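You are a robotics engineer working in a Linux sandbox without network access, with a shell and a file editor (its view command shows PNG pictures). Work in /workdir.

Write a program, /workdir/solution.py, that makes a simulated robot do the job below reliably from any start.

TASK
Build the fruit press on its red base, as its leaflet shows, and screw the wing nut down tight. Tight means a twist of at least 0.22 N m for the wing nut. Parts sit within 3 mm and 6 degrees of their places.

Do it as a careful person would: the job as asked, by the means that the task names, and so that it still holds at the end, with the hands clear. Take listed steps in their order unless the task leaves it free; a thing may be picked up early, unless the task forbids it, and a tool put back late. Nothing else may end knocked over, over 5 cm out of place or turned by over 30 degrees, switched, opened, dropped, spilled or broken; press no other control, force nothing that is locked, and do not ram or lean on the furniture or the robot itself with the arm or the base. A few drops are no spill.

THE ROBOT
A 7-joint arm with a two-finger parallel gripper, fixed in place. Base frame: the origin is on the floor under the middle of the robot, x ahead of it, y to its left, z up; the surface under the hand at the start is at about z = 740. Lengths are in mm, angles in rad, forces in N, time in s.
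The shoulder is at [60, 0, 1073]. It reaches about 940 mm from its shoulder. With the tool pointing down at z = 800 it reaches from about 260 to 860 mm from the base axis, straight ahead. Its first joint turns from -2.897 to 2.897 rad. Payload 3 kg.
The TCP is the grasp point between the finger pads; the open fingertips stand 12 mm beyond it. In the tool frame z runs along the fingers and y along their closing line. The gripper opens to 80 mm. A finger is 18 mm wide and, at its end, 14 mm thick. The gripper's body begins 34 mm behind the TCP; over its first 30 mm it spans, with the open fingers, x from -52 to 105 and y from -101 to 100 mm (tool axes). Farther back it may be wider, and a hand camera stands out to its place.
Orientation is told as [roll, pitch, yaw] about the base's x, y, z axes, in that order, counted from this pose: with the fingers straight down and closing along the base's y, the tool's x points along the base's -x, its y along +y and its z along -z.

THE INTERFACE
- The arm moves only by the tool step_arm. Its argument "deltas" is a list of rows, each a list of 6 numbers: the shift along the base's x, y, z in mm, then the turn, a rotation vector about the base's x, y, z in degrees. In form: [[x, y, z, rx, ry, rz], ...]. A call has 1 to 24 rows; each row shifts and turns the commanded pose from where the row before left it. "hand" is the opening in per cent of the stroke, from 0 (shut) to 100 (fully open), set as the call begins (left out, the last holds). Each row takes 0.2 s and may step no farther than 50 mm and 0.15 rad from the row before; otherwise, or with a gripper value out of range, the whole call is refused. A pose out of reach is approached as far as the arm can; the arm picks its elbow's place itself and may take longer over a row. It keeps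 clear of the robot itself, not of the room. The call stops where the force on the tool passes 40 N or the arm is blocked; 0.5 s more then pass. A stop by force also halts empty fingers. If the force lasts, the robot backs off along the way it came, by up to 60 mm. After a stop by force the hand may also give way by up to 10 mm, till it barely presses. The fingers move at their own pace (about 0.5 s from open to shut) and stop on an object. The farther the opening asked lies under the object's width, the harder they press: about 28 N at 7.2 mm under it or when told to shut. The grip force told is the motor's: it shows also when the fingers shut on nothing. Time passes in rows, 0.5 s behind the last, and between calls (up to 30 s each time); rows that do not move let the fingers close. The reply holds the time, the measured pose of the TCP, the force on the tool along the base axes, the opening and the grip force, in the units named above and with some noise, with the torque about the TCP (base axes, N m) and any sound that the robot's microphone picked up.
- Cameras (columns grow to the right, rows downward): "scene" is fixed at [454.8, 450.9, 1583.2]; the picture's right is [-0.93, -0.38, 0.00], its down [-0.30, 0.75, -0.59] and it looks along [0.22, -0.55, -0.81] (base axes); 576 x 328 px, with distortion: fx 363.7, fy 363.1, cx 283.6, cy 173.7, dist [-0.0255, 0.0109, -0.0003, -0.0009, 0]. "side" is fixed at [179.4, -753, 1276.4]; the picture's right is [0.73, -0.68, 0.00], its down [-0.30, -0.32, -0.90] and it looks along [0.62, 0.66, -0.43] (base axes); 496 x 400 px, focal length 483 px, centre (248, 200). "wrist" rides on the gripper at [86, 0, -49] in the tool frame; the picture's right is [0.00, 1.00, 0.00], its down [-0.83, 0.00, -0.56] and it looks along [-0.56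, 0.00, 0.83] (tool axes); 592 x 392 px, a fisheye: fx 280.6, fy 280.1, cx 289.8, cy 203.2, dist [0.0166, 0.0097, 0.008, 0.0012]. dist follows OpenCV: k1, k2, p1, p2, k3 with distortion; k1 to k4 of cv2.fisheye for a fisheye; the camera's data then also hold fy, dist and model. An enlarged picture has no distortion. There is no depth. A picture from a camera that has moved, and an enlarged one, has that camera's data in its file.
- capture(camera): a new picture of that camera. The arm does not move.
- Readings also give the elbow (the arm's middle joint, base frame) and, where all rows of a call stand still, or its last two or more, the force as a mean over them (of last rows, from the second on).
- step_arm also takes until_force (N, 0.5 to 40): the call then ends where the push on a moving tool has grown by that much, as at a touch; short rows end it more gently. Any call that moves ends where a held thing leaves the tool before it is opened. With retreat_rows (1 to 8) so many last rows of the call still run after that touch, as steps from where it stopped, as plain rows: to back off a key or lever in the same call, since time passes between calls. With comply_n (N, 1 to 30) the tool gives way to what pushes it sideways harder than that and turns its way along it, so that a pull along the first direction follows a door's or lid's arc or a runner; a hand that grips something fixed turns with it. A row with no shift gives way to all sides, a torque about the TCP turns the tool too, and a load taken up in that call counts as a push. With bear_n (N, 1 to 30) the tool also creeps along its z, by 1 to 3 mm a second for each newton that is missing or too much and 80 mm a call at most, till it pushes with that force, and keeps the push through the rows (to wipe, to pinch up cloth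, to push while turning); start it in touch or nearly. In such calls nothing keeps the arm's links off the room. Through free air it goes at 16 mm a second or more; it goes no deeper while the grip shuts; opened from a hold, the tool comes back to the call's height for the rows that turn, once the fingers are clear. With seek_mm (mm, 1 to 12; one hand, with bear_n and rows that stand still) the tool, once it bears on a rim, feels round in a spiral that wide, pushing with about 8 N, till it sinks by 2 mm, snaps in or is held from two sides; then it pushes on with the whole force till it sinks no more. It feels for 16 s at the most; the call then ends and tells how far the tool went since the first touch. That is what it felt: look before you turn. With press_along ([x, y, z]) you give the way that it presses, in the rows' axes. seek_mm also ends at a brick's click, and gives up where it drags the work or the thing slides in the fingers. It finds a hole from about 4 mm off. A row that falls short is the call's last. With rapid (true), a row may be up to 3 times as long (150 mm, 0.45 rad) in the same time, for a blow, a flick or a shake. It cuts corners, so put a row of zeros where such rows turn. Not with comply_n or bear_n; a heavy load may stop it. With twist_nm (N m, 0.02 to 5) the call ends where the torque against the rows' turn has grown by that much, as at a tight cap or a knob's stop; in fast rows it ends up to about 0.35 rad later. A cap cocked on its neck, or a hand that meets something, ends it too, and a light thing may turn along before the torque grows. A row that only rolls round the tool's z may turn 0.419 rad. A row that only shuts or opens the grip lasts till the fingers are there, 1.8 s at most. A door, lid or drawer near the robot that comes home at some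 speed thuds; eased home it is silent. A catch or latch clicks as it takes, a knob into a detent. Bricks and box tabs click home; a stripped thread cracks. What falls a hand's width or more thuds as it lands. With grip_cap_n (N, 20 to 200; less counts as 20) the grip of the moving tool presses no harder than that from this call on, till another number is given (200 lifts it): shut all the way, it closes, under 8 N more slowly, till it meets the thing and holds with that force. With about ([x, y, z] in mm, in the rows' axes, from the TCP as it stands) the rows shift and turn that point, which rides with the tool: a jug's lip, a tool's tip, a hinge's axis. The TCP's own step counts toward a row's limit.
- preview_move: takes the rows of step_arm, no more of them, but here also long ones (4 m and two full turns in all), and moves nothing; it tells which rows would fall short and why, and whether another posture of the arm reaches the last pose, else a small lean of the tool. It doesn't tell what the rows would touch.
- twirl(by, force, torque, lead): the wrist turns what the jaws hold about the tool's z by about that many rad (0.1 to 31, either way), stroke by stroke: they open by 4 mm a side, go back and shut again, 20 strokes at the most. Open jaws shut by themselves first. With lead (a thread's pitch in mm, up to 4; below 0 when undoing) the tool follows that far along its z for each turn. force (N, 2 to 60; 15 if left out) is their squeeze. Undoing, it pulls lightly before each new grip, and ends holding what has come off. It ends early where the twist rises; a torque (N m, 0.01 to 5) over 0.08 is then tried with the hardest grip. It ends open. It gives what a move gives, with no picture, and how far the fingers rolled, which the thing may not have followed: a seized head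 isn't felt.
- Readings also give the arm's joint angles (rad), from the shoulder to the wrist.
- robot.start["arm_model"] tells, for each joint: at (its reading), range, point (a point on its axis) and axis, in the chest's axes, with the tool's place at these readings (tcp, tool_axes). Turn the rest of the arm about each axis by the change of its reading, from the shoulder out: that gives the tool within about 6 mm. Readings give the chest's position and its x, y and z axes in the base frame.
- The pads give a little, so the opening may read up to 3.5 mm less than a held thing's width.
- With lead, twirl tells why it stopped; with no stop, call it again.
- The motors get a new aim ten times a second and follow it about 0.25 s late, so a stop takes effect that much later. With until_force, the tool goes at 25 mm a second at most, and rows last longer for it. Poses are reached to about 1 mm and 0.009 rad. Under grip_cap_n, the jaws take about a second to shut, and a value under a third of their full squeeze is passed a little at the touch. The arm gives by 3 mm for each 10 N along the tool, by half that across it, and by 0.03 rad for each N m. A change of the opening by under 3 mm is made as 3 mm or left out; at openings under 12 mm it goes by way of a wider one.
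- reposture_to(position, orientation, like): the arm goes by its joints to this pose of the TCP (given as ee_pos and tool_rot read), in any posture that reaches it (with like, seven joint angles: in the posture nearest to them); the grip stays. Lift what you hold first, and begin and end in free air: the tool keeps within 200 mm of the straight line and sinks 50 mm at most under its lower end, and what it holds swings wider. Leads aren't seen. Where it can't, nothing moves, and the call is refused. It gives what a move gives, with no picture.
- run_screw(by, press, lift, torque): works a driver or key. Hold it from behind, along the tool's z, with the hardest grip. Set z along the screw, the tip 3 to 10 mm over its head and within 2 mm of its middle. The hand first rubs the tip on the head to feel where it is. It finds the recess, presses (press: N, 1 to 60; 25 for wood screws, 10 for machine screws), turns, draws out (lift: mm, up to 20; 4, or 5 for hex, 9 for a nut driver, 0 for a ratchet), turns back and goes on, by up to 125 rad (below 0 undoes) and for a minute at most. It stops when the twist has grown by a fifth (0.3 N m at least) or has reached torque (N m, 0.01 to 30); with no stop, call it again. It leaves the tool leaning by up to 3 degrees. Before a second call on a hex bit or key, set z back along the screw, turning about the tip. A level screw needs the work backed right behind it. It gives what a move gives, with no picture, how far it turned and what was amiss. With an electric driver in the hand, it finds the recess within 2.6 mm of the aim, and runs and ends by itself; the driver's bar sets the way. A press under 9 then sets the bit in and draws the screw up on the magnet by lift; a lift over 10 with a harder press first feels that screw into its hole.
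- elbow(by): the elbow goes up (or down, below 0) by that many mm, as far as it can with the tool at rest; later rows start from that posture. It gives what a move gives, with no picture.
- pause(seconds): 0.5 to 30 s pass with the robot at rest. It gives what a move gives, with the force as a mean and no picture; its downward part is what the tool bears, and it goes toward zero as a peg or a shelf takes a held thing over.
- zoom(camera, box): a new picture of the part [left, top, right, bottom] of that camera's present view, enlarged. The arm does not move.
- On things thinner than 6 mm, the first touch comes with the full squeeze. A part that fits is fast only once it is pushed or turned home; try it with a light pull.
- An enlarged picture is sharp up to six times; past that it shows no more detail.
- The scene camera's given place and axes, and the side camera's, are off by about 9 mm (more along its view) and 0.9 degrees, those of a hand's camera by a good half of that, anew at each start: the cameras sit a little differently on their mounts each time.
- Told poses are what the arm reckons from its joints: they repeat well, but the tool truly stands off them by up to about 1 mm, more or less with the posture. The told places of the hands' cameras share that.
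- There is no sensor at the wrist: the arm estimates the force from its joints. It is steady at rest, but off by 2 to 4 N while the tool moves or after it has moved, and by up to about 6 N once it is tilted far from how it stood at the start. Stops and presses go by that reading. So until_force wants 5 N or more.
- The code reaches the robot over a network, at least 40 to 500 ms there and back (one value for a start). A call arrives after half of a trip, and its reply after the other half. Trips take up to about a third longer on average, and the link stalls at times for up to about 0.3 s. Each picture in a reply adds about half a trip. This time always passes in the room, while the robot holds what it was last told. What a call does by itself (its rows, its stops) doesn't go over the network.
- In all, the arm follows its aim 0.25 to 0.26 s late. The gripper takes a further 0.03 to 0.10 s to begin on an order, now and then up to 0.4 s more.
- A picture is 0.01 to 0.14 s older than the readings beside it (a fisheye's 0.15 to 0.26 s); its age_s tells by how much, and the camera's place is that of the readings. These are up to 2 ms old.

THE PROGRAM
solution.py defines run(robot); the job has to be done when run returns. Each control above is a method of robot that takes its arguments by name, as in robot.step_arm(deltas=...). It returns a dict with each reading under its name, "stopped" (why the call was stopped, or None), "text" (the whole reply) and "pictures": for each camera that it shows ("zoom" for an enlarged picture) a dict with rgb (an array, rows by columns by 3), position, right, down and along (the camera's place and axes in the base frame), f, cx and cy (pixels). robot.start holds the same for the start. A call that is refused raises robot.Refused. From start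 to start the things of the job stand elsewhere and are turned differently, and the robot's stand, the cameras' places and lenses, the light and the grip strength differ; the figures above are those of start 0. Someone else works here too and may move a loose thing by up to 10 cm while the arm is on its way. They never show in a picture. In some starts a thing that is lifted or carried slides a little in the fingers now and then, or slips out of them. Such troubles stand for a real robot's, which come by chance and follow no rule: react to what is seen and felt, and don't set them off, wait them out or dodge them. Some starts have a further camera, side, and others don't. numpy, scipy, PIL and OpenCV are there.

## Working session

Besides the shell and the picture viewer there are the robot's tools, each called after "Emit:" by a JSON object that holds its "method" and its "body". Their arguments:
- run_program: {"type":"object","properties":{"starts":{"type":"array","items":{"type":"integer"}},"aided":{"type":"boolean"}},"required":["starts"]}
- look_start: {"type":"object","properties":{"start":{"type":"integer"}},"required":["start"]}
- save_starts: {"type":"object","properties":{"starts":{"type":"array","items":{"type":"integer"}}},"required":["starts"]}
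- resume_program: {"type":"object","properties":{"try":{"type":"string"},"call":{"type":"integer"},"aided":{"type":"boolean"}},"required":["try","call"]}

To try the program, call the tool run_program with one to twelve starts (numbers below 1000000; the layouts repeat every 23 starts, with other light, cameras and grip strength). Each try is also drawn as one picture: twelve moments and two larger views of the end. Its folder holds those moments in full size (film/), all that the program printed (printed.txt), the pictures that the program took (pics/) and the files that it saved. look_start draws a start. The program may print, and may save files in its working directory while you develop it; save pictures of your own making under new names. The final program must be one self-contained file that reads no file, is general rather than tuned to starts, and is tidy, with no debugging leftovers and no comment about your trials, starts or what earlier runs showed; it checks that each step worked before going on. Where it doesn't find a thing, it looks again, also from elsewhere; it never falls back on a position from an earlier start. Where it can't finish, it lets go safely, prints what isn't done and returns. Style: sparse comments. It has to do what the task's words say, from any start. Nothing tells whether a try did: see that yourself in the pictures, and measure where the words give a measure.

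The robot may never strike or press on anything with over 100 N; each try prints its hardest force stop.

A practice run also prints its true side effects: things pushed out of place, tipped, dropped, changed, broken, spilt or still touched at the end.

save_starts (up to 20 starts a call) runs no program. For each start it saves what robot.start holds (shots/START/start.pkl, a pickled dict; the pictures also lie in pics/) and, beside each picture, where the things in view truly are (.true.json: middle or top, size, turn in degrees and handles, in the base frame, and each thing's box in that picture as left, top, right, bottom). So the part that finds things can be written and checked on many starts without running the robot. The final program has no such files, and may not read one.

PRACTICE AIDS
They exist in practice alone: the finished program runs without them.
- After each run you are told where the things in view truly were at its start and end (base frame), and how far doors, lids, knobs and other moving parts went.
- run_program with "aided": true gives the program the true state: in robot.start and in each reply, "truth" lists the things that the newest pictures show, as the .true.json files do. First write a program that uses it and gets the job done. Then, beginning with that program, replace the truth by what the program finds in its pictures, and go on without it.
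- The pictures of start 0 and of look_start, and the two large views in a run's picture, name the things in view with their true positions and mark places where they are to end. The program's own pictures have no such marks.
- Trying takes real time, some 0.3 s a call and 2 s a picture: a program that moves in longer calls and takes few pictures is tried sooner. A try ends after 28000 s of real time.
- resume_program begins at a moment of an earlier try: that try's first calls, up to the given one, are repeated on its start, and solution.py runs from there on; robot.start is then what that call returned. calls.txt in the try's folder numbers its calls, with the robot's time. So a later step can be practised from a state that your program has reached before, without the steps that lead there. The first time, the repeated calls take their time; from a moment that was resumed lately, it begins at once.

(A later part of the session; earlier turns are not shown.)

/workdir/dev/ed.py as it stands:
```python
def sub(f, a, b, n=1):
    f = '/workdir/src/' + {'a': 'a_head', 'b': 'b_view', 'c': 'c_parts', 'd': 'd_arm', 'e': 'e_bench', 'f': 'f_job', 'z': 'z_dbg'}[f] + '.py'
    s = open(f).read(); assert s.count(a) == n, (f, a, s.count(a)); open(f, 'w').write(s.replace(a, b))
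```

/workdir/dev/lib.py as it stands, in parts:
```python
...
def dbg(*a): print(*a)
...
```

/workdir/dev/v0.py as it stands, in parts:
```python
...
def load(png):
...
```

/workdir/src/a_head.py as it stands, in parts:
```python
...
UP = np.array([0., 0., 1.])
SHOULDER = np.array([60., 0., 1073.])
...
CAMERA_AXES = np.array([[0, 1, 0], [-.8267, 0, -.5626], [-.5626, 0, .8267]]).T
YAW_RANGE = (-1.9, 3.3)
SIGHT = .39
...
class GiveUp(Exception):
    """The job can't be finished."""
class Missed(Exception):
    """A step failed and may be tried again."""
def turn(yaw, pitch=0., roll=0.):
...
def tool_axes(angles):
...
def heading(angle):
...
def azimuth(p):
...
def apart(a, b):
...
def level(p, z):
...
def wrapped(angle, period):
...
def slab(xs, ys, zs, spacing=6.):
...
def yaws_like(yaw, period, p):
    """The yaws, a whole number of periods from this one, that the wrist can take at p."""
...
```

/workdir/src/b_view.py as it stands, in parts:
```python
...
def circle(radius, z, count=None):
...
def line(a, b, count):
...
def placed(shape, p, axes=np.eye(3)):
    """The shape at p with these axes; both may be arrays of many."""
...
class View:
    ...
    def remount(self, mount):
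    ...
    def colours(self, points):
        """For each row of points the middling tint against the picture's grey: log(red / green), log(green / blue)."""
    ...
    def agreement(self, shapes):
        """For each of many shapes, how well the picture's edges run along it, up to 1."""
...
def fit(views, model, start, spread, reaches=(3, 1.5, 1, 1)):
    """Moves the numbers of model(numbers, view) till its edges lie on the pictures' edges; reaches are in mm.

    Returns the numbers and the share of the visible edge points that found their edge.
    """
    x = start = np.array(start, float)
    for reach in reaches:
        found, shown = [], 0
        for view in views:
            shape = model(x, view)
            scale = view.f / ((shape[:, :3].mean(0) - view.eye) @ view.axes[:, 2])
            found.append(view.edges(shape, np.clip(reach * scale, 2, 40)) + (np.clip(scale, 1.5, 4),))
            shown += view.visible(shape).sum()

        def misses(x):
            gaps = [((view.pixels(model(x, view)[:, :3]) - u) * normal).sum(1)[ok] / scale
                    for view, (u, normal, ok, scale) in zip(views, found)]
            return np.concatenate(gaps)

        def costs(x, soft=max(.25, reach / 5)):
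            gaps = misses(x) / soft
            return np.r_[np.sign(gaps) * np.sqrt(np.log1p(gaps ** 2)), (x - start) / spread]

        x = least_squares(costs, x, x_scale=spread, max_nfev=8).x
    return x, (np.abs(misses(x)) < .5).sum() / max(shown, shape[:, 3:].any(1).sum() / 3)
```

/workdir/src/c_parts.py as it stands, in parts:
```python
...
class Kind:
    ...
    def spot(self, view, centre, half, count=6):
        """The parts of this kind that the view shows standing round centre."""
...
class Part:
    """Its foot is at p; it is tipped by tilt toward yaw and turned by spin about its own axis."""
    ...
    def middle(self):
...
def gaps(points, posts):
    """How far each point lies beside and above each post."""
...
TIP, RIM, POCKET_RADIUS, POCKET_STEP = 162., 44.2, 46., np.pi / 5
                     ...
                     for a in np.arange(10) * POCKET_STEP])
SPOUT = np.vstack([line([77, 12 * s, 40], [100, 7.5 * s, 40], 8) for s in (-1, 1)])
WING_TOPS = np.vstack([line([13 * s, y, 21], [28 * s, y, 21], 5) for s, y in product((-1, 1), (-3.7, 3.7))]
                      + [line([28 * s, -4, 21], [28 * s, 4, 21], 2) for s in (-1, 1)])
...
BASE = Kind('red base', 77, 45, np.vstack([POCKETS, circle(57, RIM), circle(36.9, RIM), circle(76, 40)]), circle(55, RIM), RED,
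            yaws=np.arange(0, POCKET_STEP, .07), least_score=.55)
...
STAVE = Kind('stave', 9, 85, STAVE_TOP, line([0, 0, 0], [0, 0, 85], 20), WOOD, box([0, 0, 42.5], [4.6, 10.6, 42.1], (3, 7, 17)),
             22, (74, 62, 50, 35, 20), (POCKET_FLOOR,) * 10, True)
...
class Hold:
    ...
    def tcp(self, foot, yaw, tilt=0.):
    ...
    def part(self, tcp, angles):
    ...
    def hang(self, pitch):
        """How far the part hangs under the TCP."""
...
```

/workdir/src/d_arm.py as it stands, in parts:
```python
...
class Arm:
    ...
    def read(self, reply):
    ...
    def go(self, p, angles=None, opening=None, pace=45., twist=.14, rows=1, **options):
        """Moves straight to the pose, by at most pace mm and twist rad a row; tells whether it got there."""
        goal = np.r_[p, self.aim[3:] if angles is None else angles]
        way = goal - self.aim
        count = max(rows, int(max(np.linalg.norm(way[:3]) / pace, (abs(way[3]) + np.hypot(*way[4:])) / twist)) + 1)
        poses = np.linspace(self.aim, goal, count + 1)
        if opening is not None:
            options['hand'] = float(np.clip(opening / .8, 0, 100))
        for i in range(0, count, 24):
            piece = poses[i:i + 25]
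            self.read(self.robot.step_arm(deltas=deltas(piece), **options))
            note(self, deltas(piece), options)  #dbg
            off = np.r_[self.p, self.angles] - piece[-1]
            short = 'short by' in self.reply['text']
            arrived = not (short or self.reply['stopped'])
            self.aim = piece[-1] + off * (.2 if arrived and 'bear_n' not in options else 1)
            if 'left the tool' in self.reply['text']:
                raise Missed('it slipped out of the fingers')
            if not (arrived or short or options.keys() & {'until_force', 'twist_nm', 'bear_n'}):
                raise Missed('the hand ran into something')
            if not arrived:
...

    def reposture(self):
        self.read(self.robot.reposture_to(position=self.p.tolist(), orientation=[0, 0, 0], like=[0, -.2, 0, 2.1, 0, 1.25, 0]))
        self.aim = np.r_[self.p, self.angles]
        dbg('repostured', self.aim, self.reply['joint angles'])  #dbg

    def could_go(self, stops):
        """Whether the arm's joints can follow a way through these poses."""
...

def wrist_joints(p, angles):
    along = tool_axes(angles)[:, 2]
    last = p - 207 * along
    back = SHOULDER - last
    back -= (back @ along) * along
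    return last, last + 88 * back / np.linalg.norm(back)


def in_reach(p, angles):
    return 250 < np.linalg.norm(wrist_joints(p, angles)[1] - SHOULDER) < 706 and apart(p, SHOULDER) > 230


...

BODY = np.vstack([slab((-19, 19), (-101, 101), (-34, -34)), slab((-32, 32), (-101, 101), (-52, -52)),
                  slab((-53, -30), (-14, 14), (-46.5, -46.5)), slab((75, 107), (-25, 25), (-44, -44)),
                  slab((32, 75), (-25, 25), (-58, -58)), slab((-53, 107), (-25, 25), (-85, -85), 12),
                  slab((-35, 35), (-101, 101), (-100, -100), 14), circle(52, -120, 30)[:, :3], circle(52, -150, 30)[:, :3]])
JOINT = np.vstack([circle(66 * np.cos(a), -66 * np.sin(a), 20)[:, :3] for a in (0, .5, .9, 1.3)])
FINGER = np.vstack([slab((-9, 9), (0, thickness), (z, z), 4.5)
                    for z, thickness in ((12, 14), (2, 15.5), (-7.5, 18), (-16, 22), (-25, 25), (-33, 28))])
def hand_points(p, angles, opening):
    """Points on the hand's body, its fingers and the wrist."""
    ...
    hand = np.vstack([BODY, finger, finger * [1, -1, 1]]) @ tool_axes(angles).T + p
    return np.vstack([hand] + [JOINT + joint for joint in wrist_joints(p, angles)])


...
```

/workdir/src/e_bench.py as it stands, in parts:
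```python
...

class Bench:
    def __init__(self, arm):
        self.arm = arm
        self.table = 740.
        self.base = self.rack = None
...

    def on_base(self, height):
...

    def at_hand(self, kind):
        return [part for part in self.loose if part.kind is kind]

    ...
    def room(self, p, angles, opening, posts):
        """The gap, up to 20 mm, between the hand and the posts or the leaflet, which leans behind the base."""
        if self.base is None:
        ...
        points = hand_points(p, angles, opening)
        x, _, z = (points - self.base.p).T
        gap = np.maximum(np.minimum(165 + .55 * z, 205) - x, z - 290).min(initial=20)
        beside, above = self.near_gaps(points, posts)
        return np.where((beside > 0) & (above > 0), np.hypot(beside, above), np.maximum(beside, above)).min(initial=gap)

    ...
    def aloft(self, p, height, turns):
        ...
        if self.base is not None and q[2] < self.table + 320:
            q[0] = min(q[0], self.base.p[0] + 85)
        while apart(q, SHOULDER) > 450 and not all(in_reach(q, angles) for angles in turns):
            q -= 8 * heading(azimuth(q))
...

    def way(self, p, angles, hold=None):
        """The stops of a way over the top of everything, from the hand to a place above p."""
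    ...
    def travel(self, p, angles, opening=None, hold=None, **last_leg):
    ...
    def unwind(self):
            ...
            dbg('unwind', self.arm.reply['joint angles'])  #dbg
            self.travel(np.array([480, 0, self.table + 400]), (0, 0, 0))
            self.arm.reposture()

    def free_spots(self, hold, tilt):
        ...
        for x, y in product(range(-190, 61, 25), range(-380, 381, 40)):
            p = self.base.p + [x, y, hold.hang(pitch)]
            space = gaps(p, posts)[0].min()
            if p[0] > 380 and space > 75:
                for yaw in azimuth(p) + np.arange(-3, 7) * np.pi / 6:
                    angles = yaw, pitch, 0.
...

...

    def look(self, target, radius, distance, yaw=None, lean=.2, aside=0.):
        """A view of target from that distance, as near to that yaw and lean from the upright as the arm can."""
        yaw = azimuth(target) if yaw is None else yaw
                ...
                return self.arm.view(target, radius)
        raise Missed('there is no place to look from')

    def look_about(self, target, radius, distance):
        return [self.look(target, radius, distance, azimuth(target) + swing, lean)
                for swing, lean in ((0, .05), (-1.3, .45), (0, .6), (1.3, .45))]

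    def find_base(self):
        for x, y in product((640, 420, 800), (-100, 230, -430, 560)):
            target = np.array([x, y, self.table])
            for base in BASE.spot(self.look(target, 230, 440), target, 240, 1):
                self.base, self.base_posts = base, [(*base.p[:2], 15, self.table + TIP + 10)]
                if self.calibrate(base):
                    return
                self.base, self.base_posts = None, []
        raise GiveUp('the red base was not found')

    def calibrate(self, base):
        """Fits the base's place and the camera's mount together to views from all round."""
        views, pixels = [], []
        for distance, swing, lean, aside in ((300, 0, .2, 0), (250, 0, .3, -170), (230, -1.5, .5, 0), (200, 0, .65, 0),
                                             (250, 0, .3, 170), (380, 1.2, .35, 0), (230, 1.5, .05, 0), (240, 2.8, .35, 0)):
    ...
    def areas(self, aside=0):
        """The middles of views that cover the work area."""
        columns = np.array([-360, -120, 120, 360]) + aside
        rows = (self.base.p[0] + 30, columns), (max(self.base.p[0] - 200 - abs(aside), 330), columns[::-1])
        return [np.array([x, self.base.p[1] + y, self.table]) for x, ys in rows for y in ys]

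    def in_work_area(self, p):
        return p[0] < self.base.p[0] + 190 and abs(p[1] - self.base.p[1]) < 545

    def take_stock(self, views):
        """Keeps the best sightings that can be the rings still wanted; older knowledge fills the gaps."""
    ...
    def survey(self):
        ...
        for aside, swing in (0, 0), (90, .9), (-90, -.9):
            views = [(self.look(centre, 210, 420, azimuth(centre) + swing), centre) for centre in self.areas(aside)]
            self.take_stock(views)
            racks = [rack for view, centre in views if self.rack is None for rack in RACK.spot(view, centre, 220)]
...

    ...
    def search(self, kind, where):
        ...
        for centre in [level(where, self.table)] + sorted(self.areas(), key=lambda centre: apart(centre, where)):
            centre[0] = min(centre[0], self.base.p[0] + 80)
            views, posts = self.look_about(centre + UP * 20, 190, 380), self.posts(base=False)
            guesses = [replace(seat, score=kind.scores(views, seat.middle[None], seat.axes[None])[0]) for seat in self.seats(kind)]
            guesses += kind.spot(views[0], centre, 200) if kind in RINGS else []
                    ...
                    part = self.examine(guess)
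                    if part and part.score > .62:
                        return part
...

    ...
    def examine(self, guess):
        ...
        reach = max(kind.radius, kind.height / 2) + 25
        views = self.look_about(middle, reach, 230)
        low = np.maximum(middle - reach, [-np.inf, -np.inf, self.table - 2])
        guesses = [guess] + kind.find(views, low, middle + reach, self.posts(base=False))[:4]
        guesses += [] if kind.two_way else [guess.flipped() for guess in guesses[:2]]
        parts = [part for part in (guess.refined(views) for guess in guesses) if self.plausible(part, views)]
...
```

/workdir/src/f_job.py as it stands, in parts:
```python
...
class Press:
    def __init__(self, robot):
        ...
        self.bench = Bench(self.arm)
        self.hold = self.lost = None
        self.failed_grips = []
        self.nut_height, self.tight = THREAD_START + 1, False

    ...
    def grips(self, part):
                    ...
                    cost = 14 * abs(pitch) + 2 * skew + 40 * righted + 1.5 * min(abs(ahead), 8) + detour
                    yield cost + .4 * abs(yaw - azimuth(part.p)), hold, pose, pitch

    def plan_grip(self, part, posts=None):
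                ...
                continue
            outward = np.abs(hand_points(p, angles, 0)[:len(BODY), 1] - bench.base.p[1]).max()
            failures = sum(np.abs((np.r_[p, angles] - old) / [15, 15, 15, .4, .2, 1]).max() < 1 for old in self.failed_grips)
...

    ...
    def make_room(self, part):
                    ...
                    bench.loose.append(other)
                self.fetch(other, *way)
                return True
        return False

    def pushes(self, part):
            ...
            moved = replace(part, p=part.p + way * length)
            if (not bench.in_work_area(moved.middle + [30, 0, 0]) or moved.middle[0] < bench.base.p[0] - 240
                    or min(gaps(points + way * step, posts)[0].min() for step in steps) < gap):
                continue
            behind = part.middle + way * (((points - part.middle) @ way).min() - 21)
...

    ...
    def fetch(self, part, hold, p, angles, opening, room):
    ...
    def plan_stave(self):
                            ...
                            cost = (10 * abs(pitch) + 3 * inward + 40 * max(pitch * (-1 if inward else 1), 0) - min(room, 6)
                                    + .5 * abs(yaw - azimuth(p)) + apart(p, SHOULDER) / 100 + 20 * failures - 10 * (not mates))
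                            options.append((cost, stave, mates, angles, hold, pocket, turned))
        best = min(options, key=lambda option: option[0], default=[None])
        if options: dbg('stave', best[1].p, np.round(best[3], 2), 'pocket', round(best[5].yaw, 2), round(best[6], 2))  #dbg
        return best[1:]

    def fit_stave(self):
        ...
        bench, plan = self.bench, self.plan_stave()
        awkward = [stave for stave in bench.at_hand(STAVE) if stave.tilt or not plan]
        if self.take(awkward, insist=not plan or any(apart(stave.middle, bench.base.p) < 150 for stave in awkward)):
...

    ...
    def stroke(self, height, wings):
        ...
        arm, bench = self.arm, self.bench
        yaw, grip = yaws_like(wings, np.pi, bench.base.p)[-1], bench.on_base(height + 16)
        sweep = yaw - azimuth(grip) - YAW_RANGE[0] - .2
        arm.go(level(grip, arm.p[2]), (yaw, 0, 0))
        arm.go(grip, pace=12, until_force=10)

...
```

View /tmp/m.png

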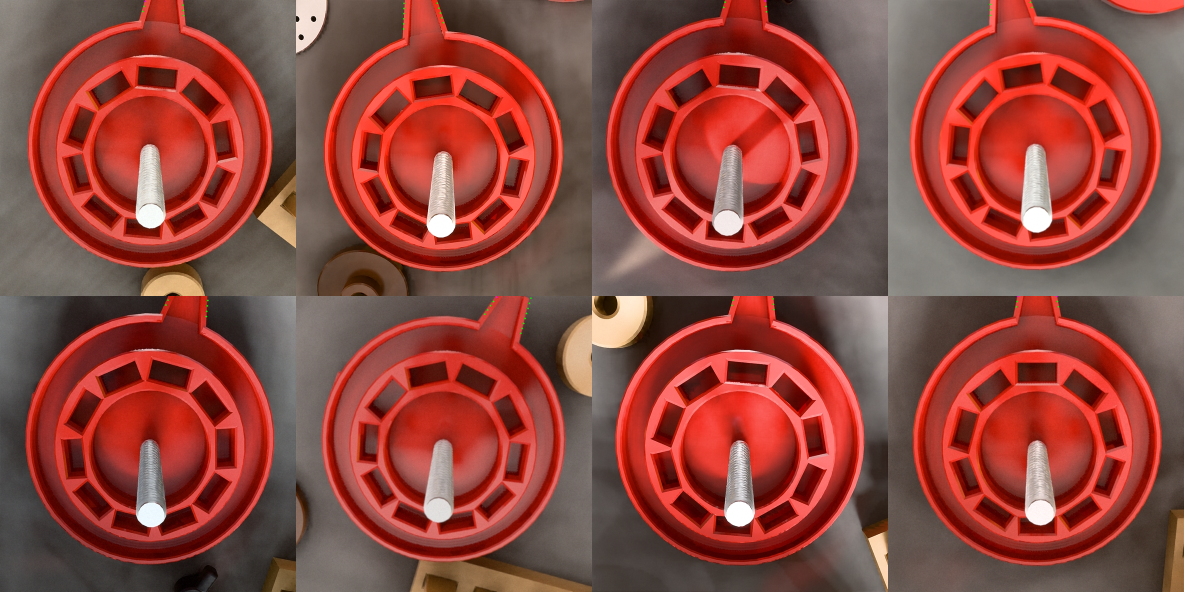

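```bash
cd /workdir && cat > /tmp/e3.py <<'E'
exec(open('/workdir/dev/ed.py').read())
sub('a', 'YAW_RANGE = (-1.9, 3.3)', 'YAW_RANGE = (-2.05, 3.55)')
# --- arm
sub('d', "            self.aim = piece[-1] + off * (.2 if arrived and 'bear_n' not in options else 1)\n",
         "            self.aim = piece[-1] + off * (.2 if arrived and np.linalg.norm(off[:3]) < 1.3 and 'bear_n' not in options else 1)\n")
sub('d', '''        self.read(self.robot.reposture_to(position=self.p.tolist(), orientation=[0, 0, 0], like=[0, -.2, 0, 2.1, 0, 1.25, 0]))
''', '''        yaw = float(azimuth(self.p))
        self.read(self.robot.reposture_to(position=self.p.tolist(), orientation=[0, 0, yaw], like=[yaw, -.2, 0, 2.1, 0, 1.25, 0]))
''')
sub('d', '''def wrist_joints(p, angles):
    along = tool_axes(angles)[:, 2]
    last = p - 207 * along
    back = SHOULDER - last
    back -= (back @ along) * along
    return last, last + 88 * back / np.linalg.norm(back)


def in_reach(p, angles):
    return 250 < np.linalg.norm(wrist_joints(p, angles)[1] - SHOULDER) < 706 and apart(p, SHOULDER) > 230
''', '''def wrist(p, angles):
    """The place and axes of the last joint but one."""
    along = tool_axes(angles)[:, 2]
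    across = np.cross(along, SHOULDER - p)
    across /= np.linalg.norm(across)
    back = np.cross(across, along)
    return p - 207 * along + 88 * back, np.array([along, back, across]).T


def in_reach(p, angles):
    return 250 < np.linalg.norm(wrist(p, angles)[0] - SHOULDER) < 706 and apart(p, SHOULDER) > 230
''')
sub('d', '''                  slab((-35, 35), (-101, 101), (-100, -100), 14), circle(52, -120, 30)[:, :3], circle(52, -150, 30)[:, :3]])
JOINT = np.vstack([circle(66 * np.cos(a), -66 * np.sin(a), 20)[:, :3] for a in (0, .5, .9, 1.3)])
''', '''                  slab((-35, 35), (-101, 101), (-100, -100), 14)] + [circle(52, z, 30)[:, :3] for z in range(-240, -119, 30)])
WRIST = np.vstack([circle(55, z, 32)[:, :3] for z in range(-50, 131, 12)])
''')
sub('d', "    return np.vstack([hand] + [JOINT + joint for joint in wrist_joints(p, angles)])\n", "    return np.vstack([hand, placed(WRIST, *wrist(p, angles))])\n")
# --- bench frame
sub('e', '''class Bench:
    def __init__''', '''class Bench:
    """The bench's own axes are those of the base, whose spout points to the front edge."""

    def __init__''')
sub('e', '''    def at_hand(self, kind):
''', '''    def local(self, p):
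        return (p - self.base.p) @ self.base.axes

    def drawn_back(self, p, most):
        """p, moved toward the front edge till it is at most that far behind the base."""
        return p - heading(self.base.yaw) * max(self.local(p)[0] - most, 0)

    def in_work_area(self, p, margin=0):
        x, y, _ = self.local(p)
        return margin - 330 < x < 190 - margin and abs(y) < 545 - margin

    def at_hand(self, kind):
''')
sub('e', '''    def in_work_area(self, p):
        return p[0] < self.base.p[0] + 190 and abs(p[1] - self.base.p[1]) < 545

''', '')
sub('e', '''or the leaflet, which leans behind the base."""''', '''or the stands, which lean behind the base."""''')
sub('e', '''        x, _, z = (points - self.base.p).T
        gap = np.maximum(np.minimum(165 + .55 * z, 205) - x, z - 290).min(initial=20)
''', '''        x, y, z = self.local(points).T
        gap = np.maximum(np.minimum(165 + .55 * z, 205 + np.maximum(190 - np.abs(y), 0)) - x, z - 290).min(initial=20)
''')
sub('e', "            q[0] = min(q[0], self.base.p[0] + 85)\n", "            q = self.drawn_back(q, 85)\n")
sub('e', '''            self.travel(np.array([480, 0, self.table + 400]), (0, 0, 0))
''', '''            yaw = azimuth(self.arm.p if self.base is None else self.base.p)
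            self.travel(level(SHOULDER + 420 * heading(yaw), self.table + 400), (yaw, 0, 0))
''')
sub('e', '''            p = self.base.p + [x, y, hold.hang(pitch)]
            space = gaps(p, posts)[0].min()
            if p[0] > 380 and space > 75:
''', '''            p = self.base.p + self.base.axes @ [x, y, hold.hang(pitch)]
            space = gaps(p, posts)[0].min()
            if apart(p, SHOULDER) > 330 and space > 75:
''')
sub('e', '''    def look(self, target, radius, distance, yaw=None, lean=.2, aside=0.):
''', '''    def look(self, target, radius, distance, yaw=None, lean=.2, aside=0., needed=True):
''')
sub('e', '''        raise Missed('there is no place to look from')

    def look_about(self, target, radius, distance):
        return [self.look(target, radius, distance, azimuth(target) + swing, lean)
                for swing, lean in ((0, .05), (-1.3, .45), (0, .6), (1.3, .45))]

    def find_base(self):
        for x, y in product((640, 420, 800), (-100, 230, -430, 560)):
            target = np.array([x, y, self.table])
            for base in BASE.spot(self.look(target, 230, 440), target, 240, 1):
                self.base, self.base_posts = base, [(*base.p[:2], 15, self.table + TIP + 10)]
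                if self.calibrate(base):
                    return
                self.base, self.base_posts = None, []
        raise GiveUp('the red base was not found')

    def calibrate(self, base):
        """Fits the base's place and the camera's mount together to views from all round."""
        views, pixels = [], []
''', '''        if needed:
            raise Missed('there is no place to look from')

    def look_about(self, target, radius, distance):
        return [view for swing, lean in ((0, .05), (-1.3, .45), (0, .6), (1.3, .45))
                if (view := self.look(target, radius, distance, azimuth(target) + swing, lean, needed=False))]

    def find_base(self):
        """Looks for the base, first where the scene camera points."""
        self.base, self.base_posts = None, []
        eye, along = (np.array(self.arm.robot.start['pictures']['scene'][key]) for key in ('position', 'along'))
        aim = eye + along * (self.table - eye[2]) / along[2]
        around = [level(SHOULDER + r * heading(a), self.table) for r in (400, 620) for a in np.arange(-5, 6) * .4]
        for target in sorted(around, key=lambda p: apart(p, aim))[:12]:
            view = self.look(target, 230, 440, needed=False)
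            for guess in BASE.spot(view, target, 240, 1) if view else []:
                if self.find_spout(guess) and self.calibrate():
                    return
                self.base, self.base_posts = None, []
        raise GiveUp('the red base was not found')

    def find_spout(self, guess):
        view = self.look(guess.p + UP * RIM, 130, 400)
        for base in BASE.spot(view, guess.p, 40, 1):
            yaws = azimuth(base.p) + wrapped(base.yaw - azimuth(base.p), POCKET_STEP) + np.arange(-3, 4) * POCKET_STEP
            axes = np.array([turn(yaw) for yaw in yaws])
            redness = view.colours(placed(line([-80, 0, 38], [-98, 0, 38], 7)[:, :3], base.p, axes))[:, 0]
            scores = view.agreement(placed(SPOUT, base.p, axes)) + np.minimum(redness, 1)
            dbg('spout', np.degrees(yaws), scores)  #dbg
            self.base, self.base_posts = Part(BASE, base.p, yaws[scores.argmax()]), [(*base.p[:2], 15, self.table + TIP + 10)]
        return self.base is not None

    def calibrate(self):
        """Fits the base's place and the camera's mount together to views from all round."""
        base, views, pixels = self.base, [], []
''')
sub('e', '''        for view in views:
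            view.remount(x[4:])
        spout = max(x[3] + np.arange(10) * POCKET_STEP, key=lambda yaw: sum(
            fit([view], lambda d, _: placed(SPOUT, x[:3], turn(yaw + d[0])), [0], [.005], (1.5,))[1] for view in views))
        self.base_posts = [(*(x[:3] + out * heading(spout + side))[:2], radius, self.table + top) for out, side, radius, top in (
            (0, 0, 77, RIM), (82, 0, 12, 40), (93, 0, 9, 40), (80, np.pi / 2, 13, 12), (80, -np.pi / 2, 13, 12), (0, 0, 5.5, TIP))]
        return True
''', '''        self.base_posts = [(*(x[:3] + turn(x[3]) @ [ahead, left, 0])[:2], radius, self.table + top)
                           for ahead, left, radius, top in BASE_POSTS]
        return True
''')
sub('c', "SPOUT = np.vstack([line([77, 12 * s, 40], [100, 7.5 * s, 40], 8) for s in (-1, 1)])\n",
 "SPOUT = np.vstack([line([-77, 12 * s, 40], [-100, 7.5 * s, 40], 8) for s in (-1, 1)])\nBASE_POSTS = (0, 0, 77, RIM), (-82, 0, 12, 40), (-93, 0, 9, 40), (0, 80, 13, 12), (0, -80, 13, 12), (0, 0, 5.5, TIP)\n")
sub('e', '''        rows = (self.base.p[0] + 30, columns), (max(self.base.p[0] - 200 - abs(aside), 330), columns[::-1])
        return [np.array([x, self.base.p[1] + y, self.table]) for x, ys in rows for y in ys]
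''', '''        rows = (30, columns), (-200 - abs(aside), columns[::-1])
        middles = [self.base.p + self.base.axes @ [x, y, 0] for x, ys in rows for y in ys]
        return [p + heading(azimuth(p)) * max(290 - apart(p, SHOULDER), 0) for p in middles]
''')
sub('e', '''            views = [(self.look(centre, 210, 420, azimuth(centre) + swing), centre) for centre in self.areas(aside)]
''', '''            views = [(view, centre) for centre in self.areas(aside)
                     if (view := self.look(centre, 210, 420, azimuth(centre) + swing, needed=False))]
''')
sub('e', '''            centre[0] = min(centre[0], self.base.p[0] + 80)
            views, posts = self.look_about(centre + UP * 20, 190, 380), self.posts(base=False)
''', '''            centre = self.drawn_back(centre, 80)
            views, posts = self.look_about(centre + UP * 20, 190, 380), self.posts(base=False)
            if len(views) < 2:
                continue
''')
sub('e', "if part and part.score > .62:", "if part and part.score > (.62 if kind is STAVE else .7):")
sub('e', '''        views = self.look_about(middle, reach, 230)
''', '''        views = self.look_about(middle, reach, 230)
        if len(views) < 2:
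            return None
''')
sub('f', "np.abs(hand_points(p, angles, 0)[:len(BODY), 1] - bench.base.p[1]).max()", "np.abs(bench.local(hand_points(p, angles, 0)[:len(BODY)])[:, 1]).max()")
sub('f', '''            if (not bench.in_work_area(moved.middle + [30, 0, 0]) or moved.middle[0] < bench.base.p[0] - 240
                    or min(gaps(points + way * step, posts)[0].min() for step in steps) < gap):
''', '''            if not bench.in_work_area(moved.middle, 60) or min(gaps(points + way * step, posts)[0].min() for step in steps) < gap:
''')
sub('f', '''        yaw, grip = yaws_like(wings, np.pi, bench.base.p)[-1], bench.on_base(height + 16)
        sweep = yaw - azimuth(grip) - YAW_RANGE[0] - .2
''', '''        grip = bench.on_base(height + 16)
        last = azimuth(grip) + YAW_RANGE[1] - .25
        yaw = last - (last - wings) % np.pi
        sweep = yaw - azimuth(grip) - YAW_RANGE[0] - .35
''')
sub('f', '''                                    + .5 * abs(yaw - azimuth(p)) + apart(p, SHOULDER) / 100 + 20 * failures - 10 * (not mates))
                            options.append((cost, stave, mates, angles, hold, pocket, turned))
        best = min(options, key=lambda option: option[0], default=[None])
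        if options: dbg('stave', best[1].p, np.round(best[3], 2), 'pocket', round(best[5].yaw, 2), round(best[6], 2))  #dbg
        return best[1:]
''', '''                                    + strain(p, yaw) + strain(pocket.p, turned) / 2 + apart(p, bench.base.p) / 15
                                    + 20 * failures - 10 * (not mates))
                            options.append((cost, stave, mates, angles, hold, pocket, turned))
        for _, stave, mates, angles, hold, pocket, turned in sorted(options, key=lambda option: option[0])[:40]:
            poses = (hold.tcp(stave.p, angles[0]), angles), (hold.tcp(pocket.p, turned), (turned, hold.pitch, 0.))
            if all(self.arm.could_go(bench.way(*pose, hold) + [pose]) for pose in poses):
                dbg('stave', stave.p, np.round(angles, 2), 'pocket', round(pocket.yaw, 2), round(turned, 2))  #dbg
                return stave, mates, angles, hold, pocket, turned
''')
sub('f', "yield cost + .4 * abs(yaw - azimuth(part.p)), hold, pose, pitch", "yield cost + strain(part.p, yaw), hold, pose, pitch")
sub('d', '''BODY = np.vstack(''', '''def strain(p, yaw):
    """A cost for the wrist's twist; it grows fast near the ends of its range."""
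    twist = yaw - azimuth(p)
    return .4 * abs(twist) + 20 * max(abs(twist - np.mean(YAW_RANGE)) - 2.55, 0)


BODY = np.vstack(''')
sub('f', "        self.hold = self.lost = None\n", "        self.hold = self.lost = self.hemmed_in = None\n")
sub('f', "                self.fetch(other, *way)\n", "                self.hemmed_in = part\n                self.fetch(other, *way)\n")
sub('f', "if stave.tilt or not plan]", "if stave.tilt or stave is self.hemmed_in or not plan]")
E
python3 /tmp/e3.py && cat > dev/t_a.py <<'E'
exec(open('/workdir/dev/lib.py').read())
B={0:(760,-100),2:(710,-100),3:(710,-100),4:(610,149),5:(610,250),6:(610,50),7:(661,0),8:(660,-100),9:(660,-49),10:(610,50),11:(610,50),12:(660,0),13:(610,-100),14:(710,-100),15:(610,50),16:(610,150),17:(538,466),18:(660,-150),19:(660,-150),20:(660,50),21:(610,-50),22:(610,-50)}
for s,b in B.items():
    c=json.load(open(f'shots/{s}/pics/000_scene.json')); e,a=np.array(c['position']),np.array(c['along']); aim=e+a*(740-e[2])/a[2]
    around = [level(SHOULDER + r * heading(a), 740) for r in (400, 620) for a in np.arange(-5, 6) * .4]
    print(s,(aim[:2]-b).round(0),[round(apart(p,b)) for p in sorted(around, key=lambda p: apart(p, aim))[:3]],end=' | ')
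E
python3 dev/t_a.py
```

```text
0 [-73. -21.] [128, 191, 316] | 2 [25. 37.] [104, 162, 269] | 3 [ 27. 117.] [104, 350, 269] | 4 [66. 70.] [95, 165, 182] | 5 [-78.  22.] [23, 205, 228] | 6 [ 34. 130.] [193, 86, 210] | 7 [  49. -169.] [243, 19, 280] | 8 [ 15. 128.] [102, 224, 343] | 9 [ 21. 149.] [53, 292, 206] | 10 [ 80. 125.] [193, 86, 210] | 11 [-33. -84.] [86, 158, 274] | 12 [ 6. 38.] [20, 243, 200] | 13 [ 56. 113.] [122, 180, 342] | 14 [ 14. 137.] [104, 350, 269] | 15 [ 8. 56.] [86, 193, 158] | 16 [  8. -71.] [166, 94, 212] | 17 [-94. 110.] [51, 277, 268] | 18 [-8. 84.] [151, 96, 250] | 19 [151. 182.] [151, 393, 96] | 20 [115.  93.] [54, 194, 206] | 21 [  73. -142.] [193, 86, 210] | 22 [ -9. 105.] [86, 158, 292] | 
```

```bash
cd /workdir && ls && ls src dev && wc -l src/* && cat build.py && python3 build.py && python3 -c "import ast;ast.parse(open('solution.py').read())"
```

```text
build.py
dev
mont.py
pics
runs
shots
solution.py
src
src_v1
src_v2a
start0
dev:
drops.py
ed.py
exp2_head.py
exp_head.py
fake.py
lib.py
lib0.py
m1.py
m2.py
m3.py
m4.py
m5.py
m6.py
t.py
t1.py
t10.py
t11.py
t2.py
t3.py
t4.py
t5.py
t6.py
t7.py
t8.py
t_a.py
t_any.py
t_cal.py
t_elb.py
t_exam.py
t_hold.py
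t_last.py
t_late.py
t_list.py
t_look.py
t_map.py
t_rad.py
t_reach.py
t_seat.py
t_seat2.py
t_seat3.py
t_seg.py
v0.py
x1.npy
x2.npy
x3.npy
x_cal.py
x_drop.py
x_nut.py
x_prev.py
x_slip.py
x_wrist.py

src:
a_head.py
b_view.py
c_parts.py
d_arm.py
e_bench.py
f_job.py
z_dbg.py
   70 src/a_head.py
  205 src/b_view.py
  297 src/c_parts.py
  145 src/d_arm.py
  317 src/e_bench.py
  543 src/f_job.py
   37 src/z_dbg.py
 1614 total
import glob, sys, re
a = sys.argv[1:]
final = 'final' in a
parts = [open(f).read().strip('\n') for f in sorted(glob.glob('/workdir/src/*.py')) if not (final and 'z_dbg' in f)]
text = '\n\n\n'.join(parts) + '\n'
if final: text = ''.join(l for l in text.splitlines(True) if not l.rstrip().endswith('#dbg'))
if 'resume' in a:
    run, step = a[a.index('resume') + 1:][:2]
    name, clock, state = [l.strip().split('|') for l in open(f'/workdir/runs/{run}/states.txt') if l.startswith(step + '|')][0]
    calls = [l.split() for l in open(f'/workdir/runs/{run}/calls.txt') if l[0].isdigit()]
    print('resume', run, 'call', min(calls, key=lambda c: abs(float(c[1]) - float(clock))), clock)
    text += 'RESUME = %r\n' % state
for f in a:
    if f.endswith('.py'): text += open(f).read()
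open('/workdir/solution.py', 'w').write(text); compile(text, 'solution.py', 'exec'); print(len(text.splitlines()), 'lines')
1624 lines
```

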